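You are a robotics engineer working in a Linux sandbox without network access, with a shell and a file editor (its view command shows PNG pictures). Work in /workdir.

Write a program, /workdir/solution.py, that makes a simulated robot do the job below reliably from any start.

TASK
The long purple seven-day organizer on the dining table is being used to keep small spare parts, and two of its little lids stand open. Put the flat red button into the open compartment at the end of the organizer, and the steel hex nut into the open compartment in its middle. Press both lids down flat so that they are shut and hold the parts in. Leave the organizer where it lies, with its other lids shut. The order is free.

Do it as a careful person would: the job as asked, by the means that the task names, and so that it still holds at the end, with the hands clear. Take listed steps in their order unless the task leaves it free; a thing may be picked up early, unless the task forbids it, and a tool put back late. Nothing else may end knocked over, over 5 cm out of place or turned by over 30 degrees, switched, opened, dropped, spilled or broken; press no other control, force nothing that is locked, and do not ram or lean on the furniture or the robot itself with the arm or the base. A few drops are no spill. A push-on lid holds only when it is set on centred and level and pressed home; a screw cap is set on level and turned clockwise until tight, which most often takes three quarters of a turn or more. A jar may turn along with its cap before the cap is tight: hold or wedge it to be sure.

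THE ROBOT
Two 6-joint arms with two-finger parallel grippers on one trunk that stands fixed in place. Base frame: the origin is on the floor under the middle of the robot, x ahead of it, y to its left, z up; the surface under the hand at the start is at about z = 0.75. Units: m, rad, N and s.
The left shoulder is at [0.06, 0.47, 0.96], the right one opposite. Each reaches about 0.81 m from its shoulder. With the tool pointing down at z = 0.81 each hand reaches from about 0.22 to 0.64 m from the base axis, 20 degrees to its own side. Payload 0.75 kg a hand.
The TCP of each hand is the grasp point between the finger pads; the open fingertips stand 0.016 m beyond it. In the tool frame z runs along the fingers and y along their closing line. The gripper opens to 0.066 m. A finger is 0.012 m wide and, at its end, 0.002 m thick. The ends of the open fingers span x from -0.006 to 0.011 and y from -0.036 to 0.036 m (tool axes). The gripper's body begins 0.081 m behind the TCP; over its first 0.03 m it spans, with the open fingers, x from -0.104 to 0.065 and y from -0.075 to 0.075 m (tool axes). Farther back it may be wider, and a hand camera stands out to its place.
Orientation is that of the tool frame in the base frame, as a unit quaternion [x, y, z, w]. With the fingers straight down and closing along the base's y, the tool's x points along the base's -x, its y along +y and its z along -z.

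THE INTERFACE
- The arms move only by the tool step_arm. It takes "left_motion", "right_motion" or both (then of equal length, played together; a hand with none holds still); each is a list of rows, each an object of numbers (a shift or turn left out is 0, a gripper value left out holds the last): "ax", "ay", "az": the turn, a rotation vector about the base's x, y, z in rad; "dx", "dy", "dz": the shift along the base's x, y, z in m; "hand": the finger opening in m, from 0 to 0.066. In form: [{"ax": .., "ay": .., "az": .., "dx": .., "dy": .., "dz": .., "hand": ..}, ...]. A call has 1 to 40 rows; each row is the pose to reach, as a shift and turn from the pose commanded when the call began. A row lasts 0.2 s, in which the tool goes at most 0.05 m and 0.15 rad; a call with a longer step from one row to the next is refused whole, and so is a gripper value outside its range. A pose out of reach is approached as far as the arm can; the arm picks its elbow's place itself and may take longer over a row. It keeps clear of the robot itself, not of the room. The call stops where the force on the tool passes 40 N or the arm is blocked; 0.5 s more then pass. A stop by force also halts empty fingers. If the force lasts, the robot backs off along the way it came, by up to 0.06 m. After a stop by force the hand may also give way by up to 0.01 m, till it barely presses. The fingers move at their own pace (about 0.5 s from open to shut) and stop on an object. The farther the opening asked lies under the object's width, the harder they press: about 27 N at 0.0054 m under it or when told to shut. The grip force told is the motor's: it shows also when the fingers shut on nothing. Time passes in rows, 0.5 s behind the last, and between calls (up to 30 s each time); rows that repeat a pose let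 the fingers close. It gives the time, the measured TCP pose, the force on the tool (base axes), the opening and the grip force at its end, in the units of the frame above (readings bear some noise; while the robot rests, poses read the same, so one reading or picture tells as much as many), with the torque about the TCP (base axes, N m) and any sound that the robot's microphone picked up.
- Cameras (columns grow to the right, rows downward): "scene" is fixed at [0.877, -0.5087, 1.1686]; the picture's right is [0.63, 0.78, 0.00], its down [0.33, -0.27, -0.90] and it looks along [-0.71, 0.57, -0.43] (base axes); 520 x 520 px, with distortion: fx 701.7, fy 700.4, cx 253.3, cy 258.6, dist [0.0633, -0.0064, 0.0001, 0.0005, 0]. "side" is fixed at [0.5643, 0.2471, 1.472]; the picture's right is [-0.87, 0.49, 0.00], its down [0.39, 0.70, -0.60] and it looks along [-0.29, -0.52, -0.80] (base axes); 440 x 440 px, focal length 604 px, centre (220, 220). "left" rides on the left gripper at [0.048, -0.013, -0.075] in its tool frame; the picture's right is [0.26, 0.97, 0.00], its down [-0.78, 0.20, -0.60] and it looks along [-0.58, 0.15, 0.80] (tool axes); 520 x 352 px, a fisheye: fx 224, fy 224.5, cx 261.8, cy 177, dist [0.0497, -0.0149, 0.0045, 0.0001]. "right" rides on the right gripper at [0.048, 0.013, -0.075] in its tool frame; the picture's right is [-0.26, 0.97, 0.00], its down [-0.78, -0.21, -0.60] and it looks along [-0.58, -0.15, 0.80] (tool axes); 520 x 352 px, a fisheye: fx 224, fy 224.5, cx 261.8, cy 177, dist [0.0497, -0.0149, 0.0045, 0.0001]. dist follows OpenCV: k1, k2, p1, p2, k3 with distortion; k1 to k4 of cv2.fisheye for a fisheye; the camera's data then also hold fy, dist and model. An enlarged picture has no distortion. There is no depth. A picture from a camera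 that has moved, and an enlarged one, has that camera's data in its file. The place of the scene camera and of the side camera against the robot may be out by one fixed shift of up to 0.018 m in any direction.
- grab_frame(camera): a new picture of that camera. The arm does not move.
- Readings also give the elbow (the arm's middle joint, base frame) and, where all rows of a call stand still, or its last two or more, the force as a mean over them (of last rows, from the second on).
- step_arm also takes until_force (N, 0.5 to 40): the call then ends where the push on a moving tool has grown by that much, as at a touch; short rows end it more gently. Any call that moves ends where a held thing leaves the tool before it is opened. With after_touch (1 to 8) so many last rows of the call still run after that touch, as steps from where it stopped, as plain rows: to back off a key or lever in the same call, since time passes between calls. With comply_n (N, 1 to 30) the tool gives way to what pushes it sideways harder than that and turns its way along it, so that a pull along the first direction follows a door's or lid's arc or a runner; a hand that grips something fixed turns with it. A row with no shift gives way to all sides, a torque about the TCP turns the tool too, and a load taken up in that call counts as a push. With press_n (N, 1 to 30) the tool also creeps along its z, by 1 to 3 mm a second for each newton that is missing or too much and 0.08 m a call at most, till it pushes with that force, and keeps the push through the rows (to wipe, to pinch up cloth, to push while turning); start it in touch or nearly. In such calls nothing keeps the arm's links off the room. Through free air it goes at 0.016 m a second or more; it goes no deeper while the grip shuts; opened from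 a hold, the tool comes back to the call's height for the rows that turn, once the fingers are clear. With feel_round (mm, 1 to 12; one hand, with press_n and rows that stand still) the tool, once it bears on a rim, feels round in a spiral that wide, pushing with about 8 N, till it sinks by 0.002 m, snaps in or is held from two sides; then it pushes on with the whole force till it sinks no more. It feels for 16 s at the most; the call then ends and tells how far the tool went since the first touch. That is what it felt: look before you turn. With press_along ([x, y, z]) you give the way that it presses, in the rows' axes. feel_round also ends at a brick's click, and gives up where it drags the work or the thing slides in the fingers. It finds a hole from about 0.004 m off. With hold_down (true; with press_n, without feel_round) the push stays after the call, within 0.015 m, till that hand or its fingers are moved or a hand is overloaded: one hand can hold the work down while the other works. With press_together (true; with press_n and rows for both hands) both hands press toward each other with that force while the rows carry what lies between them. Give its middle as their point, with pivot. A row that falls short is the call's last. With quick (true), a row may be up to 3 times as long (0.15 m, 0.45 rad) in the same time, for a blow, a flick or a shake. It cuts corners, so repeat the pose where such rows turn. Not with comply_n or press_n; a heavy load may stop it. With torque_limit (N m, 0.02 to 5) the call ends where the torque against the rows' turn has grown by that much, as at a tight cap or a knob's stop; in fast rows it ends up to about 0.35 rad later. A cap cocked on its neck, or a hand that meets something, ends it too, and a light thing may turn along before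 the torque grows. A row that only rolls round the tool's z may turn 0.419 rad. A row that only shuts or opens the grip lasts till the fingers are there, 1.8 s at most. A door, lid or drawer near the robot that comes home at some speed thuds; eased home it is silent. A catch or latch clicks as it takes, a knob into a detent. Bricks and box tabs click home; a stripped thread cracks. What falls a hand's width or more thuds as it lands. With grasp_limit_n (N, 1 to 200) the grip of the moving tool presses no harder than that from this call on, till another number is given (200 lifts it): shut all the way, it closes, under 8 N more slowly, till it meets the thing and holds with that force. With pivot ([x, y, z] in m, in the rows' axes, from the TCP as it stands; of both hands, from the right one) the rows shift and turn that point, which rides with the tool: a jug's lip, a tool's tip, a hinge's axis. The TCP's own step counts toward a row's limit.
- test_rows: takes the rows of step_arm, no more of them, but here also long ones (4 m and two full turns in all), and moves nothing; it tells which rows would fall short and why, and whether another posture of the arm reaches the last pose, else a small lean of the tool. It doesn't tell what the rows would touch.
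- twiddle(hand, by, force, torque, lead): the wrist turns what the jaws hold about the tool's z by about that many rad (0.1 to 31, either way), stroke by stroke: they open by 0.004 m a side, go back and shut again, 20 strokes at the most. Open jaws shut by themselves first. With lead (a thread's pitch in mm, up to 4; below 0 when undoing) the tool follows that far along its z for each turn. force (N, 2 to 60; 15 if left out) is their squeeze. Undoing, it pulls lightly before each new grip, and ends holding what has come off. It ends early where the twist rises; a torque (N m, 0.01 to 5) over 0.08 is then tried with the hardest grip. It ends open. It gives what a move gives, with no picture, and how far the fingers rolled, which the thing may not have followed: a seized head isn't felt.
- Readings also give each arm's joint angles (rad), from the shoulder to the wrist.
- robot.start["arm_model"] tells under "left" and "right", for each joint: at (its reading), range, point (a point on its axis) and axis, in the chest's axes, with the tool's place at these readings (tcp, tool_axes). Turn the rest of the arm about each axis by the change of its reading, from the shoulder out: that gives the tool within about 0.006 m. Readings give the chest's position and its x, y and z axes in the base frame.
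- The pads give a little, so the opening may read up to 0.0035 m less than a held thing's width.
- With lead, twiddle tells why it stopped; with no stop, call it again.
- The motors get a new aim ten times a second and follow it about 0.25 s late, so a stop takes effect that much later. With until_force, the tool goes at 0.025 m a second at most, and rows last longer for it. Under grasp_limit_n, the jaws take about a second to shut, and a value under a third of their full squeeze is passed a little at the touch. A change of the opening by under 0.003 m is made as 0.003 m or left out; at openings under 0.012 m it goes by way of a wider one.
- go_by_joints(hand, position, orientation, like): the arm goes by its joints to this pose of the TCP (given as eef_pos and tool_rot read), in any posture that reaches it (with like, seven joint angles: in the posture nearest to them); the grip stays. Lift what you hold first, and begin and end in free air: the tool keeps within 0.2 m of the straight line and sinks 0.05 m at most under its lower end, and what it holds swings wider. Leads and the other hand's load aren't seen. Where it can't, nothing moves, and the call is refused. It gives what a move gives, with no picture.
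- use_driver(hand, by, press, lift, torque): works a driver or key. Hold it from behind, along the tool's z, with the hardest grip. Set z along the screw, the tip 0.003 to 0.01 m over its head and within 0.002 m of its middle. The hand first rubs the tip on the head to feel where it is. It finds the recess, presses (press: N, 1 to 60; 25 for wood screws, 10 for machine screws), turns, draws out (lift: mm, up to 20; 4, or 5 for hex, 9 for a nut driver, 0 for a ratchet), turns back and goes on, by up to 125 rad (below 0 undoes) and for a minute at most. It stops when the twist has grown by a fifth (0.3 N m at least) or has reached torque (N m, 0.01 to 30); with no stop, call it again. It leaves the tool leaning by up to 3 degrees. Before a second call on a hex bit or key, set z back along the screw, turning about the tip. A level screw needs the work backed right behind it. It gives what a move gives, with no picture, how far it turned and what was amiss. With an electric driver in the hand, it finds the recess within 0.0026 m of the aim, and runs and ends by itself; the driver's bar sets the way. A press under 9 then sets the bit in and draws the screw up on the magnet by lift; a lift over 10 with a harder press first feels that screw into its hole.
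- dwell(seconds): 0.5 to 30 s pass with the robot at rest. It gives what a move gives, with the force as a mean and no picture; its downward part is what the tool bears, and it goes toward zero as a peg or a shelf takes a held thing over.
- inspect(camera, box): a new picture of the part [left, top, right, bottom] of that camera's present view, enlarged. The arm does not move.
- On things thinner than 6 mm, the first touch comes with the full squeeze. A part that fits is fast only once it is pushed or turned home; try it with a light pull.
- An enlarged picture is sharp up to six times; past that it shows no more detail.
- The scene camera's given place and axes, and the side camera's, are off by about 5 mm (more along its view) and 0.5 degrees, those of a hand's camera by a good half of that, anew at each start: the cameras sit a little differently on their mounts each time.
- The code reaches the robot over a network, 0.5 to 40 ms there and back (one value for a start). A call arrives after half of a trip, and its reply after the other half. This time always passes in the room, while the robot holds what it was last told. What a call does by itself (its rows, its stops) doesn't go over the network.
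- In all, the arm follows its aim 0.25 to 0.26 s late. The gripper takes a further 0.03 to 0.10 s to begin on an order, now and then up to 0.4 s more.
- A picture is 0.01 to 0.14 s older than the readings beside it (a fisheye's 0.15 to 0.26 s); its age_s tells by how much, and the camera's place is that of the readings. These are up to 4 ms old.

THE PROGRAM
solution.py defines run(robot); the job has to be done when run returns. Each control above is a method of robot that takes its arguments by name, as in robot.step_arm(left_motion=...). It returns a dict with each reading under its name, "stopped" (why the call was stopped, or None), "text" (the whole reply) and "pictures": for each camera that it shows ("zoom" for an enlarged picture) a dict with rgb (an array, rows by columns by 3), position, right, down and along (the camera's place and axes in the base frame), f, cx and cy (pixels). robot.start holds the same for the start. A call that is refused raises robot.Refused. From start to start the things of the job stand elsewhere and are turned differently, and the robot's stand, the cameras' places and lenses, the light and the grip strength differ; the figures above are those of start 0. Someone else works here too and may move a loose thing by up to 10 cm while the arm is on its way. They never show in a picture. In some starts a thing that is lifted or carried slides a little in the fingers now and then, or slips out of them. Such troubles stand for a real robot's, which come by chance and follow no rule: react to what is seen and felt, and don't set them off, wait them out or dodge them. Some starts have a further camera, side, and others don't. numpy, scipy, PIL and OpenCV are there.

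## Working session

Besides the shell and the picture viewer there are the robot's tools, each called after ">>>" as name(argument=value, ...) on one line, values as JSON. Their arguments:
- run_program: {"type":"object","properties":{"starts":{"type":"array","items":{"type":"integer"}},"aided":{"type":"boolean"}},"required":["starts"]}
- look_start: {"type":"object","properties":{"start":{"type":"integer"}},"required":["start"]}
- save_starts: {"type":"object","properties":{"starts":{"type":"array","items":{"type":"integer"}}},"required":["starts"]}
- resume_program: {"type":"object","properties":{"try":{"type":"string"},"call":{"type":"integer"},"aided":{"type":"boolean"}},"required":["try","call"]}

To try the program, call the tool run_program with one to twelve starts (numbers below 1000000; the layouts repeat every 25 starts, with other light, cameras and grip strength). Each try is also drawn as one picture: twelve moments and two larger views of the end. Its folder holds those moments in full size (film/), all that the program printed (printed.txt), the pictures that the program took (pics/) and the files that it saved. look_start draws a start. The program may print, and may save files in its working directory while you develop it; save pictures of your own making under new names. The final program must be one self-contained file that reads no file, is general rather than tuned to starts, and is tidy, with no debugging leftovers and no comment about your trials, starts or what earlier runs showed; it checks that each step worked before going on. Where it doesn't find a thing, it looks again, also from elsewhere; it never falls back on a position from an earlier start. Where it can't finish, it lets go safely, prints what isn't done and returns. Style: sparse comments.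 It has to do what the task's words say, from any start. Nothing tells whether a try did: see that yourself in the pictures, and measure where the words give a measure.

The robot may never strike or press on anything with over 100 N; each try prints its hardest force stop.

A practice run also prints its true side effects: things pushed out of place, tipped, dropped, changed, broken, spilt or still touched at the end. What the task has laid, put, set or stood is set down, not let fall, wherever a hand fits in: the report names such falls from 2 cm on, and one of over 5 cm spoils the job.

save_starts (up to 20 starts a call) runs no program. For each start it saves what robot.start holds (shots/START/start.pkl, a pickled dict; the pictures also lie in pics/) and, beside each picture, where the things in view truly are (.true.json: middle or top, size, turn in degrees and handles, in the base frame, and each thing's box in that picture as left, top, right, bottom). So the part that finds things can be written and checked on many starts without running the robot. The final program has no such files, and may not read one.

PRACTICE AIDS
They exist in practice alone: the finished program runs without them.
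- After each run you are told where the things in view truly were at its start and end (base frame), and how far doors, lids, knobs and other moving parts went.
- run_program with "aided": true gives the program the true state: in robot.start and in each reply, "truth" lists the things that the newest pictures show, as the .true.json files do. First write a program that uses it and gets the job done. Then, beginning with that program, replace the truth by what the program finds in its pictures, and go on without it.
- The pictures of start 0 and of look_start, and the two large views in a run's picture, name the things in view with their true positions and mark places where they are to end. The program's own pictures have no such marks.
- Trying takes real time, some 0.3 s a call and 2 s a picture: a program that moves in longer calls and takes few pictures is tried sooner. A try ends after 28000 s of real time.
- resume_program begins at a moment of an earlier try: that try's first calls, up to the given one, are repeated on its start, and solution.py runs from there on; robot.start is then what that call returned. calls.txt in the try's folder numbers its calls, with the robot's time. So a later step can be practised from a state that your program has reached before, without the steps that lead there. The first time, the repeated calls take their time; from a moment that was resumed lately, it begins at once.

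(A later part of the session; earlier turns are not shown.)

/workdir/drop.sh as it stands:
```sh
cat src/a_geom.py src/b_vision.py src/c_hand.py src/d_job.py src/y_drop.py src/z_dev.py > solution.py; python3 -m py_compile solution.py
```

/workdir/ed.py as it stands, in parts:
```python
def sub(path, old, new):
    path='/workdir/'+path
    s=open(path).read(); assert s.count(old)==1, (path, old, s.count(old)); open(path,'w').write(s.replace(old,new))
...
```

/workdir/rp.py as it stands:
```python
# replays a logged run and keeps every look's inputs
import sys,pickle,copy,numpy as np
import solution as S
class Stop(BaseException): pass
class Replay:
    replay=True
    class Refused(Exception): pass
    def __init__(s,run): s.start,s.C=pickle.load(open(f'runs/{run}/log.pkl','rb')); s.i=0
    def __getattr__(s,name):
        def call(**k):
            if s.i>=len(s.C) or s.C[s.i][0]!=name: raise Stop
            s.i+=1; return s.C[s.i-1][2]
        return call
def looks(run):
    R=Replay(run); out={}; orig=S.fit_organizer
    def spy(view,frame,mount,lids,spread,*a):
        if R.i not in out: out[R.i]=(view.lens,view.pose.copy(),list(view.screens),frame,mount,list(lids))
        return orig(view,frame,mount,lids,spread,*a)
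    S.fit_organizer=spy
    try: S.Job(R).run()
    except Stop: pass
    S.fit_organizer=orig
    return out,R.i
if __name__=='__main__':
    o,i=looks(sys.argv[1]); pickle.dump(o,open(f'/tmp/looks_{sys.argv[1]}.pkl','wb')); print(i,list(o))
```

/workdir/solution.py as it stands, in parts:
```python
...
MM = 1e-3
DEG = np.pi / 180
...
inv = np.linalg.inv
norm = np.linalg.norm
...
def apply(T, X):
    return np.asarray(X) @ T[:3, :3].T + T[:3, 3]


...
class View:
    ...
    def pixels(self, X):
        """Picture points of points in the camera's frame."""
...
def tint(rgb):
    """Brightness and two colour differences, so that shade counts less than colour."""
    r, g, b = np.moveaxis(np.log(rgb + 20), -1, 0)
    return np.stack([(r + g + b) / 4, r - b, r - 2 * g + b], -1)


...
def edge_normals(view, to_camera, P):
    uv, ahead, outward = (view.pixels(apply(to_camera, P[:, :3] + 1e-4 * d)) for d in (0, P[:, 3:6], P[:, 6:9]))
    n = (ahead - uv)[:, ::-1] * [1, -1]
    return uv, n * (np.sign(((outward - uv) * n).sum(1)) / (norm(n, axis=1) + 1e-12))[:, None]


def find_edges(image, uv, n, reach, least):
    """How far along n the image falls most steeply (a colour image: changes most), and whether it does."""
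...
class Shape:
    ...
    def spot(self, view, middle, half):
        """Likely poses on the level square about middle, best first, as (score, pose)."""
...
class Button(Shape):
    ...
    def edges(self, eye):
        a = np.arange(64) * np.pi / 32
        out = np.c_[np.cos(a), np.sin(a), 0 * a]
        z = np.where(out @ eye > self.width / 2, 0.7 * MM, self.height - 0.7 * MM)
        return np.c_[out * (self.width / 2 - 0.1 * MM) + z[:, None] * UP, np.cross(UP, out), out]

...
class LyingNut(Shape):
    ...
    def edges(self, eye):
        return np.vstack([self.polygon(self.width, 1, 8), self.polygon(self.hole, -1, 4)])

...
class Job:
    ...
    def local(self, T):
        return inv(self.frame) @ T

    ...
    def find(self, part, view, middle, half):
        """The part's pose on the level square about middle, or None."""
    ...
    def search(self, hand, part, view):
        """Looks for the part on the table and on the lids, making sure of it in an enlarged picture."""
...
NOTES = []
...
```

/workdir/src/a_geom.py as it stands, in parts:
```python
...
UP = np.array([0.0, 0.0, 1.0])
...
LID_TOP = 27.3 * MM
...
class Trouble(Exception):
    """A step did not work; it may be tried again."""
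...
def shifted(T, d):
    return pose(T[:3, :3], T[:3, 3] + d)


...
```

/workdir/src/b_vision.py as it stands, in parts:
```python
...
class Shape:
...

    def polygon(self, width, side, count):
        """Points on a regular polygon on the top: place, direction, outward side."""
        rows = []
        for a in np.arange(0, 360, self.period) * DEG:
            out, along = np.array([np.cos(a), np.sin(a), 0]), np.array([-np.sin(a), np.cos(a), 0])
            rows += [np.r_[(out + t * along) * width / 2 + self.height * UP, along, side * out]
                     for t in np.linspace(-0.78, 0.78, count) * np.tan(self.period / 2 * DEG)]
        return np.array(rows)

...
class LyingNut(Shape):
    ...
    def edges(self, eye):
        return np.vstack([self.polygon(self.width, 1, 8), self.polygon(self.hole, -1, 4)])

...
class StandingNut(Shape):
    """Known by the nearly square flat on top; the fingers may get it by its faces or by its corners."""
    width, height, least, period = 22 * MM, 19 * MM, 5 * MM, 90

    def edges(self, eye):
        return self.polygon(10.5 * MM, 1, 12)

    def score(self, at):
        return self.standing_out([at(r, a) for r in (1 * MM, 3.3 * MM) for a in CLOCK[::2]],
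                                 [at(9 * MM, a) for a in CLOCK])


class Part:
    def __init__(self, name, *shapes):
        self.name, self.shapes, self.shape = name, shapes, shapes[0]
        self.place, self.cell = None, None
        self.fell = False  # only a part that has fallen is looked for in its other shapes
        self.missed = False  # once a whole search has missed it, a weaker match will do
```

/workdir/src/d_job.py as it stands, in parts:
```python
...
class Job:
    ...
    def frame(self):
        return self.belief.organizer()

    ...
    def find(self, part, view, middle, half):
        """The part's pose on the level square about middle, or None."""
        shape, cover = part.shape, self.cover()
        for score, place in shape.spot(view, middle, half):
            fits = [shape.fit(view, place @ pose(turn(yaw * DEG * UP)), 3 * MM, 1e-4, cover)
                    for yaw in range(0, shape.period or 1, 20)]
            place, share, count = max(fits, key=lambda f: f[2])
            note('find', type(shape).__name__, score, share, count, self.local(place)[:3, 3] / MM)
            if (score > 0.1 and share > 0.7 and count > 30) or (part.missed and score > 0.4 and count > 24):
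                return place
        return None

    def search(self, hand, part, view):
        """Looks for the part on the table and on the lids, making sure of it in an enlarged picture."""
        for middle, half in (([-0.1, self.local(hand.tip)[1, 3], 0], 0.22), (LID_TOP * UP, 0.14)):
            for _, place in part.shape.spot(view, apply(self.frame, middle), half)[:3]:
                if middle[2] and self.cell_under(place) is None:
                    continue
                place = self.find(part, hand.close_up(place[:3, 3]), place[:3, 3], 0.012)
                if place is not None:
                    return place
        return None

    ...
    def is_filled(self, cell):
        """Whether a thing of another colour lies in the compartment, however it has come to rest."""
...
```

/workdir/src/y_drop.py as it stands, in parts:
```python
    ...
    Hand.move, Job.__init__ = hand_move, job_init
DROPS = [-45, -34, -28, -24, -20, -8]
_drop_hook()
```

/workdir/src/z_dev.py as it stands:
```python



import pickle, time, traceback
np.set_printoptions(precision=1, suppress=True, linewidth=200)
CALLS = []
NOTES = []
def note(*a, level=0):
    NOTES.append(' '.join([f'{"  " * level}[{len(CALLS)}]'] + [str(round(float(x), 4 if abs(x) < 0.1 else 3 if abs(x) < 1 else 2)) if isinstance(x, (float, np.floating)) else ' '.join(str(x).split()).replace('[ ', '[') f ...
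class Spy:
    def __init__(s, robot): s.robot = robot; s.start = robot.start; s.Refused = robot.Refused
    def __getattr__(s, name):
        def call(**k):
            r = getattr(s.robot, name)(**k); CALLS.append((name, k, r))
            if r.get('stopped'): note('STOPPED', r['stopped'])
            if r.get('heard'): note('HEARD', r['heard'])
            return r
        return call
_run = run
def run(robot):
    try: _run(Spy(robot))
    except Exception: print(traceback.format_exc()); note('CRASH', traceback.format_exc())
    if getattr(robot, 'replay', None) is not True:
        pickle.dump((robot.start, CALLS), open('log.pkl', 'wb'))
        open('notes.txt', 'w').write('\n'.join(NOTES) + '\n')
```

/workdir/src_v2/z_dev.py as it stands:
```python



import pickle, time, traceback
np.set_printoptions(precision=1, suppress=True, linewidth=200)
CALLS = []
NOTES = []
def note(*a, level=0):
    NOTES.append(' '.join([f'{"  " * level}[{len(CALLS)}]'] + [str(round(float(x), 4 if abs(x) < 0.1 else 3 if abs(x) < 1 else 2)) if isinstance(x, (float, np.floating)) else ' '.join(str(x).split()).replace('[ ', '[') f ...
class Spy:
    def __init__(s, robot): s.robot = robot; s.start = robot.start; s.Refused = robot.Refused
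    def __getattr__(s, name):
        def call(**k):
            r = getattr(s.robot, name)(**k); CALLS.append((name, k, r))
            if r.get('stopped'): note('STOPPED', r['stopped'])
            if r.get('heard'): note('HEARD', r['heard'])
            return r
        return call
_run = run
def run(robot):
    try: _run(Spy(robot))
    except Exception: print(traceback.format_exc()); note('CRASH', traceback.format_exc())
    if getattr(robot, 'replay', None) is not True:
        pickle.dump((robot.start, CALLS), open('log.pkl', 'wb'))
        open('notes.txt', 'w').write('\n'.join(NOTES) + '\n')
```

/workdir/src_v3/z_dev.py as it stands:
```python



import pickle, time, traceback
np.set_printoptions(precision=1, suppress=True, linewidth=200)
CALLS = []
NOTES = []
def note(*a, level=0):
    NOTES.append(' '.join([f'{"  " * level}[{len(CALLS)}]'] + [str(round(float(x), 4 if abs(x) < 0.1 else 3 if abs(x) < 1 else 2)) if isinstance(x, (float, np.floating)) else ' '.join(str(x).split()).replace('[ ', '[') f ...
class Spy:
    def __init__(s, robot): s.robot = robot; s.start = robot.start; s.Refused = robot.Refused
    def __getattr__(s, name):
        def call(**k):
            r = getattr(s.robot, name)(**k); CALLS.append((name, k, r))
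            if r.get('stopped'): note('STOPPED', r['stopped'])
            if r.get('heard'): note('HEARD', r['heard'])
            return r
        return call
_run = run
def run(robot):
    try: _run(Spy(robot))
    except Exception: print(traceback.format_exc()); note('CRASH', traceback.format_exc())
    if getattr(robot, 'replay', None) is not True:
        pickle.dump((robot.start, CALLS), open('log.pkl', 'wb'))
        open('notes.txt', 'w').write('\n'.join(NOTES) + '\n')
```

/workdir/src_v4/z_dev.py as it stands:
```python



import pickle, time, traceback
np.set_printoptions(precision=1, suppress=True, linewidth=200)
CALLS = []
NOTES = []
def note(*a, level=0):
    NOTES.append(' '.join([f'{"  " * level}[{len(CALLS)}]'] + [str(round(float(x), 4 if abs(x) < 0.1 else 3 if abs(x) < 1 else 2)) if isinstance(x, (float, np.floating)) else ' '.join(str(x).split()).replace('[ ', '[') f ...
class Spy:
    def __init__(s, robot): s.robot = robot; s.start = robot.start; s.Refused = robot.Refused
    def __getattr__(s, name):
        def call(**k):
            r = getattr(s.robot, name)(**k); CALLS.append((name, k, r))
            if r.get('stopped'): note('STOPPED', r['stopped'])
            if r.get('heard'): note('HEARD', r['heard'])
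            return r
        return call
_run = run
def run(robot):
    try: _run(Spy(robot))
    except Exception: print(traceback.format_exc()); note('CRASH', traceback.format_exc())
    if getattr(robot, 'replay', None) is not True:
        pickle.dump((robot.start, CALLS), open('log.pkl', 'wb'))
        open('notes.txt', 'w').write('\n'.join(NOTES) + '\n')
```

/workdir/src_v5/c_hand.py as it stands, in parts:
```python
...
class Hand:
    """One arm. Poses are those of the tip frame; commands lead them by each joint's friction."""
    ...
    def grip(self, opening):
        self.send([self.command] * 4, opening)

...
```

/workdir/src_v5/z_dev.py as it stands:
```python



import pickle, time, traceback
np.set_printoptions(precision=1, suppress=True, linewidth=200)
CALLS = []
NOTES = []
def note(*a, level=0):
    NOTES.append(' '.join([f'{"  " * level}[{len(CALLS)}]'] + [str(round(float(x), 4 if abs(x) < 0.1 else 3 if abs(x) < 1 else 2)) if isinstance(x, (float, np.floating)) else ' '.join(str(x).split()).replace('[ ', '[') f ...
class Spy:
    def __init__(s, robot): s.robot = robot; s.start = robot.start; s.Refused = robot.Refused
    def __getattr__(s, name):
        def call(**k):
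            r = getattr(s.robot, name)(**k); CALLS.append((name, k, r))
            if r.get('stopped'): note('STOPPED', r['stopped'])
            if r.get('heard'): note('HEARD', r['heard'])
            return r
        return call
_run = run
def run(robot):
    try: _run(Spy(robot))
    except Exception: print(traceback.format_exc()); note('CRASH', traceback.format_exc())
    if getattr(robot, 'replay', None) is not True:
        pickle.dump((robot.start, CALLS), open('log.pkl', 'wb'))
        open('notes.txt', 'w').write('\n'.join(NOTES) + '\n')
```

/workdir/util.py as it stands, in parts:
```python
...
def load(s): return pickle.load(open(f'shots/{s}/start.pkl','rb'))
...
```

```bash
cd /workdir && export OMP_NUM_THREADS=1 OPENBLAS_NUM_THREADS=1; cat > cap.py <<'EOF'
import sys,pickle,numpy as np
sys.path.insert(0,'/tmp'); import sol_before as O
from rp import Replay, Stop
run=sys.argv[1]; R=Replay(run); R.C=R.C[:int(sys.argv[2])]; out=[]; find,search=O.Job.find,O.Job.search
def f(job,part,view,middle,half):
    if part.hole: out.append(('find',R.i,view.lens,view.pose,view.screens,job.belief.x.copy(),list(job.lids),middle,half))
    return find(job,part,view,middle,half)
def s(job,hand,part,view):
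    if part.hole: out.append(('wide',R.i,view.lens,view.pose,view.screens,job.belief.x.copy(),list(job.lids),O.apply(job.frame,[-.1,job.local(hand.tip)[1,3],0]),.22))
    return search(job,hand,part,view)
O.Job.find,O.Job.search=f,s
try: O.Job(R).run()
except Stop: pass
pickle.dump(out,open(f'/tmp/cap_{run}.pkl','wb')); print(run,R.i,len(out))
EOF
(python3 cap.py 014_start2 225 | tail -1 & python3 cap.py 014_start15 205 | tail -1; wait; python3 cap.py 014_start19 175 | tail -1)
cat > st.py <<'EOF'
import sys,pickle,numpy as np, solution as S
from solution import *
from rp import Replay
for run,after in (('014_start2',130),('014_start15',111),('014_start19',81)):
    J=Job(Replay(run)); P=J.nut; P.shape=P.shapes[1]; print('==',run); rest=[]
    for kind,c,lens,T,screens,x,lids,middle,half in pickle.load(open(f'/tmp/cap_{run}.pkl','rb')):
        if c<after: continue
        v=View(lens); v.pose=T; v.screens=screens; J.belief.x=x; J.lids=lids
        if kind=='wide': print(c,'wide',[(round(s,2),*(int(u) for u in J.local(p)[:2,3]/MM)) for s,p in P.shape.spot(v,middle,half)[:3]])
        else:
            S.NOTES.clear(); got=J.find(P,v,middle,0.02)
            if got is not None: print('   ',c,'FOUND',S.NOTES[-1][4:], round(np.arctan2(got[1,0],got[0,0])/DEG%90))
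            else: rest+=[tuple(map(float,n.split()[3:6])) for n in S.NOTES]
    print('rejected, best by share',sorted(rest,key=lambda r:-r[1])[:5],'by score',sorted(rest)[-3:])
EOF
python3 st.py
```

```text
014_start2 225 81
014_start15 205 77
014_start19 175 81
== 014_start2
136 wide [(0.97, 7, -8), (0.56, 4, 33), (0.55, 4, 113)]
    137 FOUND find StandingNut 1.15 0.729 35 [7.9 -8.1 -0.2] 72
    140 FOUND find StandingNut 1.16 0.792 38 [-4.1 -6.3 25.8] 70
144 wide [(0.92, 8, -8), (0.6, 6, 64), (0.55, 7, -35)]
    145 FOUND find StandingNut 0.95 0.75 36 [9. -8.2 -0.1] 70
    148 FOUND find StandingNut 0.998 0.958 46 [-10.8 -6.2 26.4] 73
152 wide [(1.11, 7, -8), (0.6, 3, 79), (0.59, 3, 110)]
    153 FOUND find StandingNut 1.15 0.75 36 [7.5 -8.1 -0.1] 71
    156 FOUND find StandingNut 1.16 0.812 39 [-2.6 -6.4 25.8] 73
    158 FOUND find StandingNut 0.425 0.708 34 [7. 14. 28.1] 0
161 wide [(0.56, 6, 103), (0.52, 6, 115), (0.52, 6, 77)]
169 wide [(0.79, 7, -9), (0.51, 3, 108), (0.47, 3, 98)]
    170 FOUND find StandingNut 1.16 0.75 36 [6.8 -8.5 0.6] 71
    173 FOUND find StandingNut 1.22 0.771 37 [-3.1 7.7 27.3] 72
    175 FOUND find StandingNut 1.21 0.75 36 [-3.2 7.6 27.1] 72
178 wide [(0.61, 6, -104), (0.56, 6, -78), (0.48, 7, -115)]
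    182 FOUND find StandingNut 0.568 0.787 37 [-13.7 -82.1 26. ] 4
185 wide [(1.01, 7, -6), (0.5, 3, 41), (0.48, 3, -99)]
    186 FOUND find StandingNut 1.08 0.75 36 [7. -7. 0.] 71
    190 FOUND find StandingNut 0.425 0.792 38 [-6.3 -78.9 25.2] 1
193 wide [(1.1, 6, -8), (0.68, 0, 76), (0.61, 0, 111)]
    194 FOUND find StandingNut 1.22 0.75 36 [6.2 -8.3 -0.1] 71
    198 FOUND find StandingNut 1.16 0.75 36 [5. -6.5 25.6] 73
201 wide [(0.49, 0, -98), (0.47, 0, -66), (0.46, 0, -33)]
    205 FOUND find StandingNut 0.533 0.708 34 [1. -82. 25.6] 2
209 wide [(0.77, 6, -8), (0.6, 0, 111), (0.53, 0, 98)]
    210 FOUND find StandingNut 1.04 0.75 36 [6.3 -9.5 0.1] 71
    213 FOUND find StandingNut 1.05 0.75 36 [8.4 5.6 26.3] 70
217 wide [(0.68, 9, -8), (0.54, 9, 79), (0.5, 9, 38)]
    222 FOUND find StandingNut 0.662 0.771 37 [-13.9 -6.2 24.3] 73
rejected, best by share [(0.526, 0.905, 19.0), (0.363, 0.667, 32.0), (1.11, 0.646, 31.0), (0.408, 0.636, 14.0), (0.45, 0.625, 30.0)] by score [(0.609, 0.5, 24.0), (0.666, 0.479, 23.0), (1.11, 0.646, 31.0)]
== 014_start15
117 wide [(0.83, -59, -16), (0.66, 4, 31), (0.49, 5, 46)]
    118 FOUND find StandingNut 0.982 0.75 36 [-59.5 -16.3 -1. ] 88
    121 FOUND find StandingNut 0.386 0.708 34 [3.8 -7.6 27.3] 79
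124 wide [(0.86, -59, -16), (0.64, 6, 66), (0.63, 6, 38)]
    125 FOUND find StandingNut 0.968 0.75 36 [-59.3 -16.4 -0.9] 88
    128 FOUND find StandingNut 0.323 0.708 34 [-3.6 10.5 28.1] 1
    129 FOUND find StandingNut 0.384 0.833 40 [-11.6 -68.9 25.5] 1
131 wide [(0.89, -59, -16), (0.68, 3, 78), (0.67, 4, 33)]
    132 FOUND find StandingNut 0.979 0.75 36 [-59.8 -16.5 -1.4] 88
    136 FOUND find StandingNut 0.369 0.708 34 [4.6 10.6 27. ] 90
140 wide [(0.62, 6, 103), (0.61, 6, 116), (0.55, 6, 80)]
    143 FOUND find StandingNut 0.702 0.75 36 [-58.9 -15.6 -0. ] 88
147 wide [(0.62, 3, 110), (0.58, 3, 98), (0.52, 18, 7)]
155 wide [(0.72, 6, -102), (0.61, 6, -77), (0.56, 7, -115)]
    160 FOUND find StandingNut 0.59 0.771 37 [-12.1 -81.6 25.7] 1
    161 FOUND find StandingNut 0.481 0.833 40 [-11.8 -79. 25.3] 0
163 wide [(0.79, -59, -16), (0.59, 4, -29), (0.56, 3, -99)]
    164 FOUND find StandingNut 0.82 0.75 36 [-59.4 -16.2 -0.9] 88
    167 FOUND find StandingNut 0.381 0.812 39 [4.4 -23.1 28.7] 89
170 wide [(0.46, 31, 24), (0.43, 68, 21), (0.42, 13, -10)]
177 wide [(0.65, -58, -16), (0.61, 0, -98), (0.53, 0, -32)]
186 wide [(0.65, -59, -15), (0.4, 13, -15), (0.39, -15, -13)]
    187 FOUND find StandingNut 0.874 0.75 36 [-59.2 -15.3 0.4] 88
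    189 FOUND find StandingNut 0.876 0.75 36 [-59.2 -15.2 0.4] 88
193 wide [(0.75, -58, -16), (0.61, 9, 76), (0.58, 9, 64)]
    194 FOUND find StandingNut 0.907 0.75 36 [-58.8 -16.5 -0.5] 88
202 wide [(0.88, -59, -16), (0.69, 4, 109), (0.52, 4, 121)]
    203 FOUND find StandingNut 0.927 0.75 36 [-59.7 -16.6 -0.9] 88
rejected, best by share [(0.397, 0.688, 33.0), (0.534, 0.688, 33.0), (0.315, 0.688, 33.0), (0.498, 0.667, 32.0), (0.181, 0.667, 28.0)] by score [(0.647, 0.0, 0.0), (0.648, 0.458, 22.0), (0.792, 0.562, 27.0)]
== 014_start19
87 wide [(0.78, -65, -7), (0.62, 3, 112), (0.61, 4, 31)]
    90 FOUND find StandingNut 0.834 0.75 36 [-65.5 -6.9 -1.9] 18
94 wide [(0.82, -66, -7), (0.61, 6, 38), (0.51, 6, -38)]
    95 FOUND find StandingNut 0.861 0.75 36 [-64.9 -6.9 -0.7] 18
    99 FOUND find StandingNut 0.444 0.812 39 [-11.5 -70.9 26.4] 3
101 wide [(0.75, -66, -7), (0.68, 3, 79), (0.63, 3, 111)]
    106 FOUND find StandingNut 0.445 0.771 37 [7.4 11.1 27.5] 1
109 wide [(0.6, 6, 104), (0.58, 6, 74), (0.53, 6, 115)]
117 wide [(0.56, 3, 110), (0.53, -12, -12), (0.51, 4, 98)]
124 wide [(0.67, -66, -7), (0.56, 7, -105), (0.46, 7, -78)]
    125 FOUND find StandingNut 0.802 0.75 36 [-65.2 -6.5 -0.5] 18
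    129 FOUND find StandingNut 0.481 0.771 37 [-11.2 -80.5 25.9] 1
131 wide [(0.77, -65, -7), (0.56, 3, 41), (0.55, 4, -28)]
    134 FOUND find StandingNut 0.816 0.75 36 [-66.1 -7.3 -1. ] 18
    135 FOUND find StandingNut 0.454 0.729 35 [-6. -81.2 25.4] 1
139 wide [(0.71, 0, 77), (0.64, 0, 65), (0.64, 1, 103)]
147 wide [(0.55, 0, -98), (0.53, -65, -9), (0.49, 0, -38)]
    151 FOUND find StandingNut 0.443 0.75 36 [0.7 -79.6 25.7] 1
154 wide [(0.67, 0, 111), (0.61, 14, -13), (0.59, 0, 98)]
162 wide [(0.69, -65, -7), (0.59, 9, 79), (0.56, 9, 37)]
    163 FOUND find StandingNut 0.736 0.75 36 [-64.5 -6.8 -0.4] 18
    166 FOUND find StandingNut 0.323 0.792 38 [-6.7 11.6 27. ] 0
171 wide [(0.8, -65, -7), (0.69, 4, 109), (0.62, 3, 83)]
    172 FOUND find StandingNut 0.826 0.75 36 [-65.6 -7.1 -1.8] 18
rejected, best by share [(0.436, 0.714, 15.0), (0.783, 0.688, 33.0), (0.36, 0.688, 11.0), (0.485, 0.688, 33.0), (0.323, 0.688, 33.0)] by score [(0.654, 0.5, 24.0), (0.684, 0.5, 24.0), (0.783, 0.688, 33.0)]
```

```bash
cd /workdir && export OMP_NUM_THREADS=1 OPENBLAS_NUM_THREADS=1; cat > st2.py <<'EOF'
import sys,pickle,numpy as np, solution as S
from solution import *
from rp import Replay
for run,cs in (('014_start2',(137,153)),('014_start15',(118,132,203)),('014_start19',(90,95,172))):
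    J=Job(Replay(run)); P=J.nut; P.shape=sh=P.shapes[1]
    for kind,c,lens,T,screens,x,lids,middle,half in pickle.load(open(f'/tmp/cap_{run}.pkl','rb')):
        if c in cs and kind=='find':
            v=View(lens); v.pose=T; v.screens=screens; J.belief.x=x; J.lids=lids; got=J.find(P,v,middle,0.02)
            if got is None: continue
            E=sh.edges(None); C=inv(v.pose)@got; uv,n=edge_normals(v,C,E); size=norm(v.pixels(apply(C,E[:,:3]+MM*E[:,6:9]))-uv,axis=1)
            o,f=find_edges(tint(v.rgb),uv,n,12,0.04); o=np.median((o/size).reshape(4,12),1)
            print(run,c,'x',round(10.5+o[0]+o[2],2),'y',round(10.5+o[1]+o[3],2),'z',round(J.local(got)[2,3]/MM,1))
EOF
python3 st2.py
```

```text
014_start2 137 x 10.49 y 11.49 z -0.2
014_start2 153 x 10.52 y 11.47 z -0.1
014_start15 118 x 11.26 y 10.29 z -1.0
014_start15 132 x 11.29 y 10.35 z -1.4
014_start15 203 x 11.28 y 10.41 z -0.9
014_start19 90 x 10.27 y 11.34 z -1.9
014_start19 95 x 10.32 y 11.3 z -0.7
014_start19 172 x 10.29 y 11.28 z -1.8
```

```bash
cd /workdir && cat > /tmp/e5.py <<'EOF'
import sys,re; sys.path.insert(0,'/workdir')
from ed import *
V,J='src/b_vision.py','src/d_job.py'
sub(V,'def polygon(self, width, side, count):','def polygon(self, corners, width, side, count):')
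sub(V,'for a in np.arange(0, 360, self.period) * DEG:','for a in np.arange(corners) * 2 * np.pi / corners:')
sub(V,'np.tan(self.period / 2 * DEG)]','np.tan(np.pi / corners)]')
sub(V,'self.polygon(self.width, 1, 8), self.polygon(self.hole, -1, 4)','self.polygon(6, self.width, 1, 8), self.polygon(6, self.hole, -1, 4)')
sub(V,'''    """Known by the nearly square flat on top; the fingers may get it by its faces or by its corners."""
    width, height, least, period = 22 * MM, 19 * MM, 5 * MM, 90

    def edges(self, eye):
        return self.polygon(10.5 * MM, 1, 12)
''','''    """Known by the nearly square flat on top; its other sides only mirror what is around."""
    width, height, least, period = 22 * MM, 19 * MM, 5 * MM, 180

    def edges(self, eye):
        P = self.polygon(4, 10.3 * MM, 1, 12)
        P[:, 1] *= 1.1
        return P
''')
sub(V,'''a weaker match will do
''','''a weaker match will do

    @property
    def lies_flat(self):
        return self.shape is self.shapes[0]
''')
sub(J,'''            if (score > 0.1 and share > 0.7 and count > 30) or (part.missed and score > 0.4 and count > 24):
''','''            weak = part.missed and part.lies_flat and score > 0.4 and count > 24
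            if weak or (score > 0.1 and share > 0.7 and count > 30):
''')
sub(J,'''        for middle, half in (([-0.1, self.local(hand.tip)[1, 3], 0], 0.22), (LID_TOP * UP, 0.14)):
''','''        table, lids = ([-0.1, self.local(hand.tip)[1, 3], 0], 0.22), (LID_TOP * UP, 0.14)
        for middle, half in (table, lids) if part.lies_flat else (table,):  # white letters resemble a standing nut
''')
sub('src/y_drop.py','DROPS = [-45, -34, -28, -24, -20, -8]','DROPS = [-32, -27, -25, -24, -23, -21, -18]')
EOF
python3 /tmp/e5.py && sh build.sh && export OMP_NUM_THREADS=1 OPENBLAS_NUM_THREADS=1; (python3 st.py | grep FOUND | awk '{z=$NF; gsub(/[\[\]]/,""); if ($(NF-1)<10) print $1,$5,$6,$7,$8,$9,$10,z}' | tr '\n' ';' & python3 eq.py 013_start20; wait); sh drop.sh
```

```text
A step failed: the red button is not where it was seen
013_start20 138 138 0.0002559195557275487
137 1.15 0.979 47 7.8 -8.1 1. 71;145 0.95 1.0 48 8.8 -8.3 0.7 71;153 1.15 1.0 48 7.4 -8.2 1.2 71;170 1.16 0.708 34 7. -8.1 1.7 74;186 1.08 1.0 47 7.2 -7.5 0.7 71;194 1.22 1.0 48 6.5 -8.3 1.7 71;210 1.04 1.0 48 6.8 -9.2 0.8 71;118 0.982 1.0 48 -59.2 -16.3 -0.7 87;125 0.968 1.0 48 -59.1 -16.4 -0.6 87;132 0.979 1.0 48 -59.5 -16.4 -0.7 87;143 0.702 1.0 48 -59.6 -15.3 0.5 87;164 0.82 1.0 48 -59.8 -16.3 -0.6 87;187 0.874 1.0 48 -59.5 -14.8 0.9 87;189 0.876 1.0 48 -59.6 -14.8 0.9 87;194 0.907 1.0 48 -58.6 -16.5 -0.4 87;203 0.927 1.0 48 -59.5 -16.6 -0.4 88;90 0.834 1.0 48 -65.5 -7.2 -0.8 17;95 0.861 1.0 48 -64.9 -7.3 -0.3 17;102 0.783 0.875 42 -66.5 -7.2 0.6 21;119 0.485 1.0 48 -66.3 -7.3 0.3 17;125 0.802 1.0 48 -65.1 -6.9 -0.5 17;134 0.816 1.0 48 -66.3 -7.2 -0.5 17;163 0.736 1.0 48 -64.4 -7.1 -0.4 17;172 0.826 1.0 48 -65.6 -7.5 -1.1 17;
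```

>>> run_program(starts=[2,15,19,22])

```text
start 2: the program ran to its end; ended at 155 s after 138 calls; force stops 0; side effects: none; picture: runs/015_start2/film.png
truly, at the start (base frame, m): lost button middle [0.345, 0.035, 0.752], turned -51.0 degrees; sunday cell of the evening pill organizer top [0.46, -0.014, 0.752], turned -90.0 degrees; hex nut middle [0.377, -0.213, 0.755], turned -174.0 degrees; wednesday cell of the evening pill organizer top [0.46, -0.122, 0.752], turned -90.0 degrees; sunday lid of the evening pill organizer middle [0.495, -0.014, 0.802], turned to 110.0 degrees (shut 0.0, open 110.0); wednesday lid of the evening pill organizer middle [0.495, -0.122, 0.802], turned to 110.0 degrees (shut 0.0, open 110.0); saturday lid of the evening pill organizer middle [0.455, -0.23, 0.776], turned to -0.0 degrees (shut 0.0, open 110.0); friday lid of the evening pill organizer middle [0.455, -0.194, 0.776], turned to -0.0 degrees (shut 0.0, open 110.0); thursday lid of the evening pill organizer middle [0.455, -0.158, 0.776], turned to -0.0 degrees (shut 0.0, open 110.0); fork middle [0.45, -0.402, 0.752], turned 0.0 degrees; evening pill organizer middle [0.46, -0.122, 0.762], turned -90.0 degrees; tuesday lid of the evening pill organizer middle [0.455, -0.086, 0.776], turned to -0.0 degrees (shut 0.0, open 110.0); monday lid of the evening pill organizer middle [0.455, -0.05, 0.776], turned to -0.0 degrees (shut 0.0, open 110.0); apple middle [0.653, -0.122, 0.788], turned -91.0 degrees; apple middle [0.71, -0.19, 0.782], turned -78.0 degrees; fruit bowl middle [0.7, -0.15, 0.788], turned -90.0 degrees
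truly, at the end (base frame, m): lost button middle [0.462, -0.012, 0.755], turned 44.0 degrees; sunday cell of the evening pill organizer top [0.459, -0.015, 0.752], turned -90.0 degrees; hex nut middle [0.455, -0.124, 0.758], turned -28.0 degrees; wednesday cell of the evening pill organizer top [0.459, -0.123, 0.752], turned -90.0 degrees; sunday lid of the evening pill organizer middle [0.454, -0.015, 0.776], turned to -0.0 degrees (shut 0.0, open 110.0); wednesday lid of the evening pill organizer middle [0.454, -0.123, 0.776], turned to -0.0 degrees (shut 0.0, open 110.0); saturday lid of the evening pill organizer middle [0.454, -0.231, 0.776], turned to -0.0 degrees (shut 0.0, open 110.0); fork middle [0.45, -0.402, 0.752], turned 0.0 degrees; friday lid of the evening pill organizer middle [0.454, -0.195, 0.776], turned to -0.0 degrees (shut 0.0, open 110.0); thursday lid of the evening pill organizer middle [0.454, -0.159, 0.776], turned to -0.0 degrees (shut 0.0, open 110.0); evening pill organizer middle [0.459, -0.123, 0.762], turned -90.0 degrees; tuesday lid of the evening pill organizer middle [0.454, -0.087, 0.776], turned to -0.0 degrees (shut 0.0, open 110.0); bunch of keys middle [0.57, 0.25, 0.753], turned -90.0 degrees; monday lid of the evening pill organizer middle [0.454, -0.051, 0.776], turned to -0.0 degrees (shut 0.0, open 110.0); dinner plate middle [0.51, -0.602, 0.763], turned -90.0 degrees
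truly, parts that move: sunday lid of the evening pill organizer turns from 0 (shut) to 110 (open) degrees: 110 at the start, -0 to 110 on the way, -0 at the end; wednesday lid of the evening pill organizer turns from 0 (shut) to 110 (open) degrees: 110 at the start, -0 to 110 on the way, -0 at the end; saturday lid of the evening pill organizer turns from 0 (shut) to 110 (open) degrees: -0 at the start, -0 to -0 on the way, -0 at the end; friday lid of the evening pill organizer turns from 0 (shut) to 110 (open) degrees: -0 at the start, -0 to -0 on the way, -0 at the end; thursday lid of the evening pill organizer turns from 0 (shut) to 110 (open) degrees: -0 at the start, -0 to -0 on the way, -0 at the end; tuesday lid of the evening pill organizer turns from 0 (shut) to 110 (open) degrees: -0 at the start, -0 to -0 on the way, -0 at the end; monday lid of the evening pill organizer turns from 0 (shut) to 110 (open) degrees: -0 at the start, -0 to -0 on the way, -0 at the end
TEST DROP red button [-26.5 107.9  39.1]
A step failed: test drop
TEST DROP hex nut [-20.7  -1.2  37.6]
A step failed: test drop

start 15: the program ran to its end; ended at 199 s after 171 calls; force stops 0; side effects: none; picture: runs/015_start15/film.png
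truly, at the start (base frame, m): lost button middle [0.426, 0.046, 0.752], turned 12.0 degrees; sunday cell of the evening pill organizer top [0.51, 0.047, 0.752], turned -90.0 degrees; hex nut middle [0.467, -0.223, 0.755], turned -81.0 degrees; wednesday cell of the evening pill organizer top [0.51, -0.061, 0.752], turned -90.0 degrees; sunday lid of the evening pill organizer middle [0.545, 0.047, 0.802], turned to 110.0 degrees (shut 0.0, open 110.0); wednesday lid of the evening pill organizer middle [0.545, -0.061, 0.802], turned to 110.0 degrees (shut 0.0, open 110.0); monday lid of the evening pill organizer middle [0.505, 0.011, 0.776], turned to -0.0 degrees (shut 0.0, open 110.0); tuesday lid of the evening pill organizer middle [0.505, -0.025, 0.776], turned to -0.0 degrees (shut 0.0, open 110.0); saturday lid of the evening pill organizer middle [0.505, -0.169, 0.776], turned to -0.0 degrees (shut 0.0, open 110.0); friday lid of the evening pill organizer middle [0.505, -0.133, 0.776], turned to -0.0 degrees (shut 0.0, open 110.0); thursday lid of the evening pill organizer middle [0.505, -0.097, 0.776], turned to -0.0 degrees (shut 0.0, open 110.0); evening pill organizer middle [0.51, -0.061, 0.762], turned -90.0 degrees; fork middle [0.5, -0.341, 0.752], turned 0.0 degrees; bunch of keys middle [0.62, 0.25, 0.753], turned -90.0 degrees
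truly, at the end (base frame, m): lost button middle [0.505, 0.044, 0.755], turned 166.0 degrees; sunday cell of the evening pill organizer top [0.504, 0.046, 0.752], turned -90.0 degrees; hex nut middle [0.506, -0.062, 0.758], turned -180.0 degrees; wednesday cell of the evening pill organizer top [0.503, -0.062, 0.752], turned -90.0 degrees; sunday lid of the evening pill organizer middle [0.499, 0.046, 0.776], turned to -0.0 degrees (shut 0.0, open 110.0); wednesday lid of the evening pill organizer middle [0.498, -0.062, 0.776], turned to -0.0 degrees (shut 0.0, open 110.0); fork middle [0.5, -0.341, 0.752], turned 0.0 degrees; saturday lid of the evening pill organizer middle [0.497, -0.17, 0.776], turned to -0.0 degrees (shut 0.0, open 110.0); friday lid of the evening pill organizer middle [0.497, -0.134, 0.776], turned to -0.0 degrees (shut 0.0, open 110.0); thursday lid of the evening pill organizer middle [0.497, -0.098, 0.776], turned to -0.0 degrees (shut 0.0, open 110.0); sausage middle [0.561, -0.539, 0.767]; dinner plate middle [0.56, -0.541, 0.763], turned -90.0 degrees; bunch of keys middle [0.62, 0.25, 0.753], turned -90.0 degrees; evening pill organizer middle [0.503, -0.062, 0.762], turned -90.0 degrees; tuesday lid of the evening pill organizer middle [0.498, -0.026, 0.776], turned to -0.0 degrees (shut 0.0, open 110.0); monday lid of the evening pill organizer middle [0.498, 0.01, 0.776], turned to -0.0 degrees (shut 0.0, open 110.0)
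truly, parts that move: sunday lid of the evening pill organizer turns from 0 (shut) to 110 (open) degrees: 110 at the start, -0 to 110 on the way, -0 at the end; wednesday lid of the evening pill organizer turns from 0 (shut) to 110 (open) degrees: 110 at the start, -0 to 110 on the way, -0 at the end; monday lid of the evening pill organizer turns from 0 (shut) to 110 (open) degrees: -0 at the start, -0 to -0 on the way, -0 at the end; tuesday lid of the evening pill organizer turns from 0 (shut) to 110 (open) degrees: -0 at the start, -0 to -0 on the way, -0 at the end; saturday lid of the evening pill organizer turns from 0 (shut) to 110 (open) degrees: -0 at the start, -0 to -0 on the way, -0 at the end; friday lid of the evening pill organizer turns from 0 (shut) to 110 (open) degrees: -0 at the start, -0 to -0 on the way, -0 at the end; thursday lid of the evening pill organizer turns from 0 (shut) to 110 (open) degrees: -0 at the start, -0 to -0 on the way, -0 at the end
TEST DROP red button [-24.8 108.1  39.7]
A step failed: test drop
TEST DROP hex nut [-23.8  -0.   39.5]
A step failed: test drop

start 19: the program ran to its end; ended at 128 s after 109 calls; force stops 0; side effects: none; picture: runs/015_start19/film.png
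truly, at the start (base frame, m): lost button middle [0.383, -0.023, 0.752], turned -75.0 degrees; sunday cell of the evening pill organizer top [0.51, -0.056, 0.752], turned -90.0 degrees; hex nut middle [0.427, -0.28, 0.755], turned 151.0 degrees; wednesday cell of the evening pill organizer top [0.51, -0.164, 0.752], turned -90.0 degrees; sunday lid of the evening pill organizer middle [0.545, -0.056, 0.802], turned to 110.0 degrees (shut 0.0, open 110.0); wednesday lid of the evening pill organizer middle [0.545, -0.164, 0.802], turned to 110.0 degrees (shut 0.0, open 110.0); monday lid of the evening pill organizer middle [0.505, -0.092, 0.776], turned to -0.0 degrees (shut 0.0, open 110.0); tuesday lid of the evening pill organizer middle [0.505, -0.128, 0.776], turned to -0.0 degrees (shut 0.0, open 110.0); friday lid of the evening pill organizer middle [0.505, -0.236, 0.776], turned to -0.0 degrees (shut 0.0, open 110.0); thursday lid of the evening pill organizer middle [0.505, -0.2, 0.776], turned to -0.0 degrees (shut 0.0, open 110.0); saturday lid of the evening pill organizer middle [0.505, -0.272, 0.776], turned to -0.0 degrees (shut 0.0, open 110.0); evening pill organizer middle [0.51, -0.164, 0.762], turned -90.0 degrees; fork middle [0.5, -0.444, 0.752], turned 0.0 degrees; bunch of keys middle [0.62, 0.25, 0.753], turned -90.0 degrees; apple middle [0.703, -0.122, 0.788], turned -91.0 degrees
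truly, at the end (base frame, m): lost button middle [0.515, -0.059, 0.755], turned -123.0 degrees; sunday cell of the evening pill organizer top [0.507, -0.058, 0.752], turned -90.0 degrees; hex nut middle [0.512, -0.166, 0.758], turned -60.0 degrees; wednesday cell of the evening pill organizer top [0.507, -0.166, 0.752], turned -90.0 degrees; sunday lid of the evening pill organizer middle [0.502, -0.058, 0.776], turned to -0.0 degrees (shut 0.0, open 110.0); wednesday lid of the evening pill organizer middle [0.502, -0.166, 0.776], turned to -0.0 degrees (shut 0.0, open 110.0); saturday lid of the evening pill organizer middle [0.503, -0.274, 0.776], turned to -0.0 degrees (shut 0.0, open 110.0); friday lid of the evening pill organizer middle [0.503, -0.238, 0.776], turned to -0.0 degrees (shut 0.0, open 110.0); thursday lid of the evening pill organizer middle [0.503, -0.202, 0.776], turned to -0.0 degrees (shut 0.0, open 110.0); fork middle [0.5, -0.444, 0.752], turned 0.0 degrees; evening pill organizer middle [0.507, -0.166, 0.762], turned -90.0 degrees; tuesday lid of the evening pill organizer middle [0.502, -0.13, 0.776], turned to -0.0 degrees (shut 0.0, open 110.0); monday lid of the evening pill organizer middle [0.502, -0.094, 0.776], turned to -0.0 degrees (shut 0.0, open 110.0); bunch of keys middle [0.62, 0.25, 0.753], turned -90.0 degrees
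truly, parts that move: sunday lid of the evening pill organizer turns from 0 (shut) to 110 (open) degrees: 110 at the start, -0 to 110 on the way, -0 at the end; wednesday lid of the evening pill organizer turns from 0 (shut) to 110 (open) degrees: 110 at the start, -0 to 110 on the way, -0 at the end; monday lid of the evening pill organizer turns from 0 (shut) to 110 (open) degrees: -0 at the start, -0 to -0 on the way, -0 at the end; tuesday lid of the evening pill organizer turns from 0 (shut) to 110 (open) degrees: -0 at the start, -0 to -0 on the way, -0 at the end; friday lid of the evening pill organizer turns from 0 (shut) to 110 (open) degrees: -0 at the start, -0 to -0 on the way, -0 at the end; thursday lid of the evening pill organizer turns from 0 (shut) to 110 (open) degrees: -0 at the start, -0 to -0 on the way, -0 at the end; saturday lid of the evening pill organizer turns from 0 (shut) to 110 (open) degrees: -0 at the start, -0 to -0 on the way, -0 at the end
TEST DROP red button [-18.4 107.5  39.5]
A step failed: test drop
TEST DROP hex nut [-23.5   0.4  38.5]
A step failed: test drop

start 22: the program ran to its end; ended at 171 s after 140 calls; force stops 0; side effects: none; picture: runs/015_start22/film.png
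truly, at the start (base frame, m): lost button middle [0.348, -0.05, 0.752], turned 22.0 degrees; sunday cell of the evening pill organizer top [0.46, -0.001, 0.752], turned -90.0 degrees; hex nut middle [0.438, -0.26, 0.755], turned -92.0 degrees; wednesday cell of the evening pill organizer top [0.46, -0.109, 0.752], turned -90.0 degrees; sunday lid of the evening pill organizer middle [0.495, -0.001, 0.802], turned to 110.0 degrees (shut 0.0, open 110.0); wednesday lid of the evening pill organizer middle [0.495, -0.109, 0.802], turned to 110.0 degrees (shut 0.0, open 110.0); saturday lid of the evening pill organizer middle [0.455, -0.217, 0.776], turned to -0.0 degrees (shut 0.0, open 110.0); friday lid of the evening pill organizer middle [0.455, -0.181, 0.776], turned to -0.0 degrees (shut 0.0, open 110.0); monday lid of the evening pill organizer middle [0.455, -0.037, 0.776], turned to -0.0 degrees (shut 0.0, open 110.0); thursday lid of the evening pill organizer middle [0.455, -0.145, 0.776], turned to -0.0 degrees (shut 0.0, open 110.0); tuesday lid of the evening pill organizer middle [0.455, -0.073, 0.776], turned to -0.0 degrees (shut 0.0, open 110.0); fork middle [0.45, -0.389, 0.752], turned 0.0 degrees; evening pill organizer middle [0.46, -0.109, 0.762], turned -90.0 degrees; bunch of keys middle [0.57, 0.3, 0.753], turned -90.0 degrees; apple middle [0.653, -0.072, 0.788], turned -91.0 degrees; sausage middle [0.511, -0.587, 0.767]
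truly, at the end (base frame, m): lost button middle [0.458, -0.005, 0.755], turned -143.0 degrees; sunday cell of the evening pill organizer top [0.455, -0.003, 0.752], turned -89.0 degrees; hex nut middle [0.463, -0.114, 0.758], turned 67.0 degrees; wednesday cell of the evening pill organizer top [0.457, -0.111, 0.752], turned -89.0 degrees; sunday lid of the evening pill organizer middle [0.45, -0.003, 0.776], turned to -0.0 degrees (shut 0.0, open 110.0); wednesday lid of the evening pill organizer middle [0.452, -0.111, 0.776], turned to -0.0 degrees (shut 0.0, open 110.0); saturday lid of the evening pill organizer middle [0.453, -0.219, 0.776], turned to -0.0 degrees (shut 0.0, open 110.0); fork middle [0.45, -0.389, 0.752], turned 0.0 degrees; friday lid of the evening pill organizer middle [0.453, -0.183, 0.776], turned to -0.0 degrees (shut 0.0, open 110.0); thursday lid of the evening pill organizer middle [0.452, -0.147, 0.776], turned to -0.0 degrees (shut 0.0, open 110.0); evening pill organizer middle [0.457, -0.111, 0.762], turned -89.0 degrees; bunch of keys middle [0.57, 0.3, 0.753], turned -90.0 degrees; tuesday lid of the evening pill organizer middle [0.451, -0.075, 0.776], turned to -0.0 degrees (shut 0.0, open 110.0); monday lid of the evening pill organizer middle [0.451, -0.039, 0.776], turned to -0.0 degrees (shut 0.0, open 110.0); dinner plate middle [0.51, -0.589, 0.763], turned -90.0 degrees
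truly, parts that move: sunday lid of the evening pill organizer turns from 0 (shut) to 110 (open) degrees: 110 at the start, -0 to 110 on the way, -0 at the end; wednesday lid of the evening pill organizer turns from 0 (shut) to 110 (open) degrees: 110 at the start, -0 to 110 on the way, -0 at the end; saturday lid of the evening pill organizer turns from 0 (shut) to 110 (open) degrees: -0 at the start, -0 to -0 on the way, -0 at the end; friday lid of the evening pill organizer turns from 0 (shut) to 110 (open) degrees: -0 at the start, -0 to -0 on the way, -0 at the end; monday lid of the evening pill organizer turns from 0 (shut) to 110 (open) degrees: -0 at the start, -0 to -0 on the way, -0 at the end; thursday lid of the evening pill organizer turns from 0 (shut) to 110 (open) degrees: -0 at the start, -0 to -0 on the way, -0 at the end; tuesday lid of the evening pill organizer turns from 0 (shut) to 110 (open) degrees: -0 at the start, -0 to -0 on the way, -0 at the end
TEST DROP red button [-25.  108.   38.4]
A step failed: test drop
TEST DROP hex nut [-18.9   0.5  37.5]
A step failed: test drop
```

```bash
cd /workdir && cat > src/y_drop.py <<'EOF'



# dev only: lets go of the nut over the front wall until it stands, to exercise the recovery with real physics
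def _drop_hook():
    move, init, shut, stow, state = Hand.move, Job.__init__, Job.shut, Job.stow, {'n': 0}
    def job_init(job, robot):
        init(job, robot); state['job'] = job
    def job_stow(job, part):
        if part.place is None and not part.fell: print('filled before', job.is_filled(part.cell))
        return stow(job, part)
    def job_shut(job, cell, go):
        if not go: print('filled after', job.is_filled(cell))
        return shut(job, cell, go)
    def hand_move(hand, goals, *a, **k):
        job = state['job']
        if hand.part is job.nut and hand.part.lies_flat and state['n'] < 6:
            x = -25.5 * MM
            here, there = (job.local(T @ hand.held)[:3, 3] for T in (hand.tip, goals[-1]))
            if here[0] < x <= there[0] and there[2] > 0.015 and abs(there[1]) < 0.012 and abs(here[1] - there[1]) < 0.012:
                state['n'] += 1
                move(hand, [shifted(goals[-1], (x - there[0]) * job.frame[:3, 0])], 0.05)
                note('DROP', x / MM)
                hand.grip(hand.part.shape.width + 8 * MM); hand.grip(0.0)
                raise Trouble('test drop')
        return move(hand, goals, *a, **k)
    Hand.move, Job.__init__, Job.shut, Job.stow = hand_move, job_init, job_shut, job_stow
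_drop_hook()
EOF
sh drop.sh
```

```text
(no output)
```

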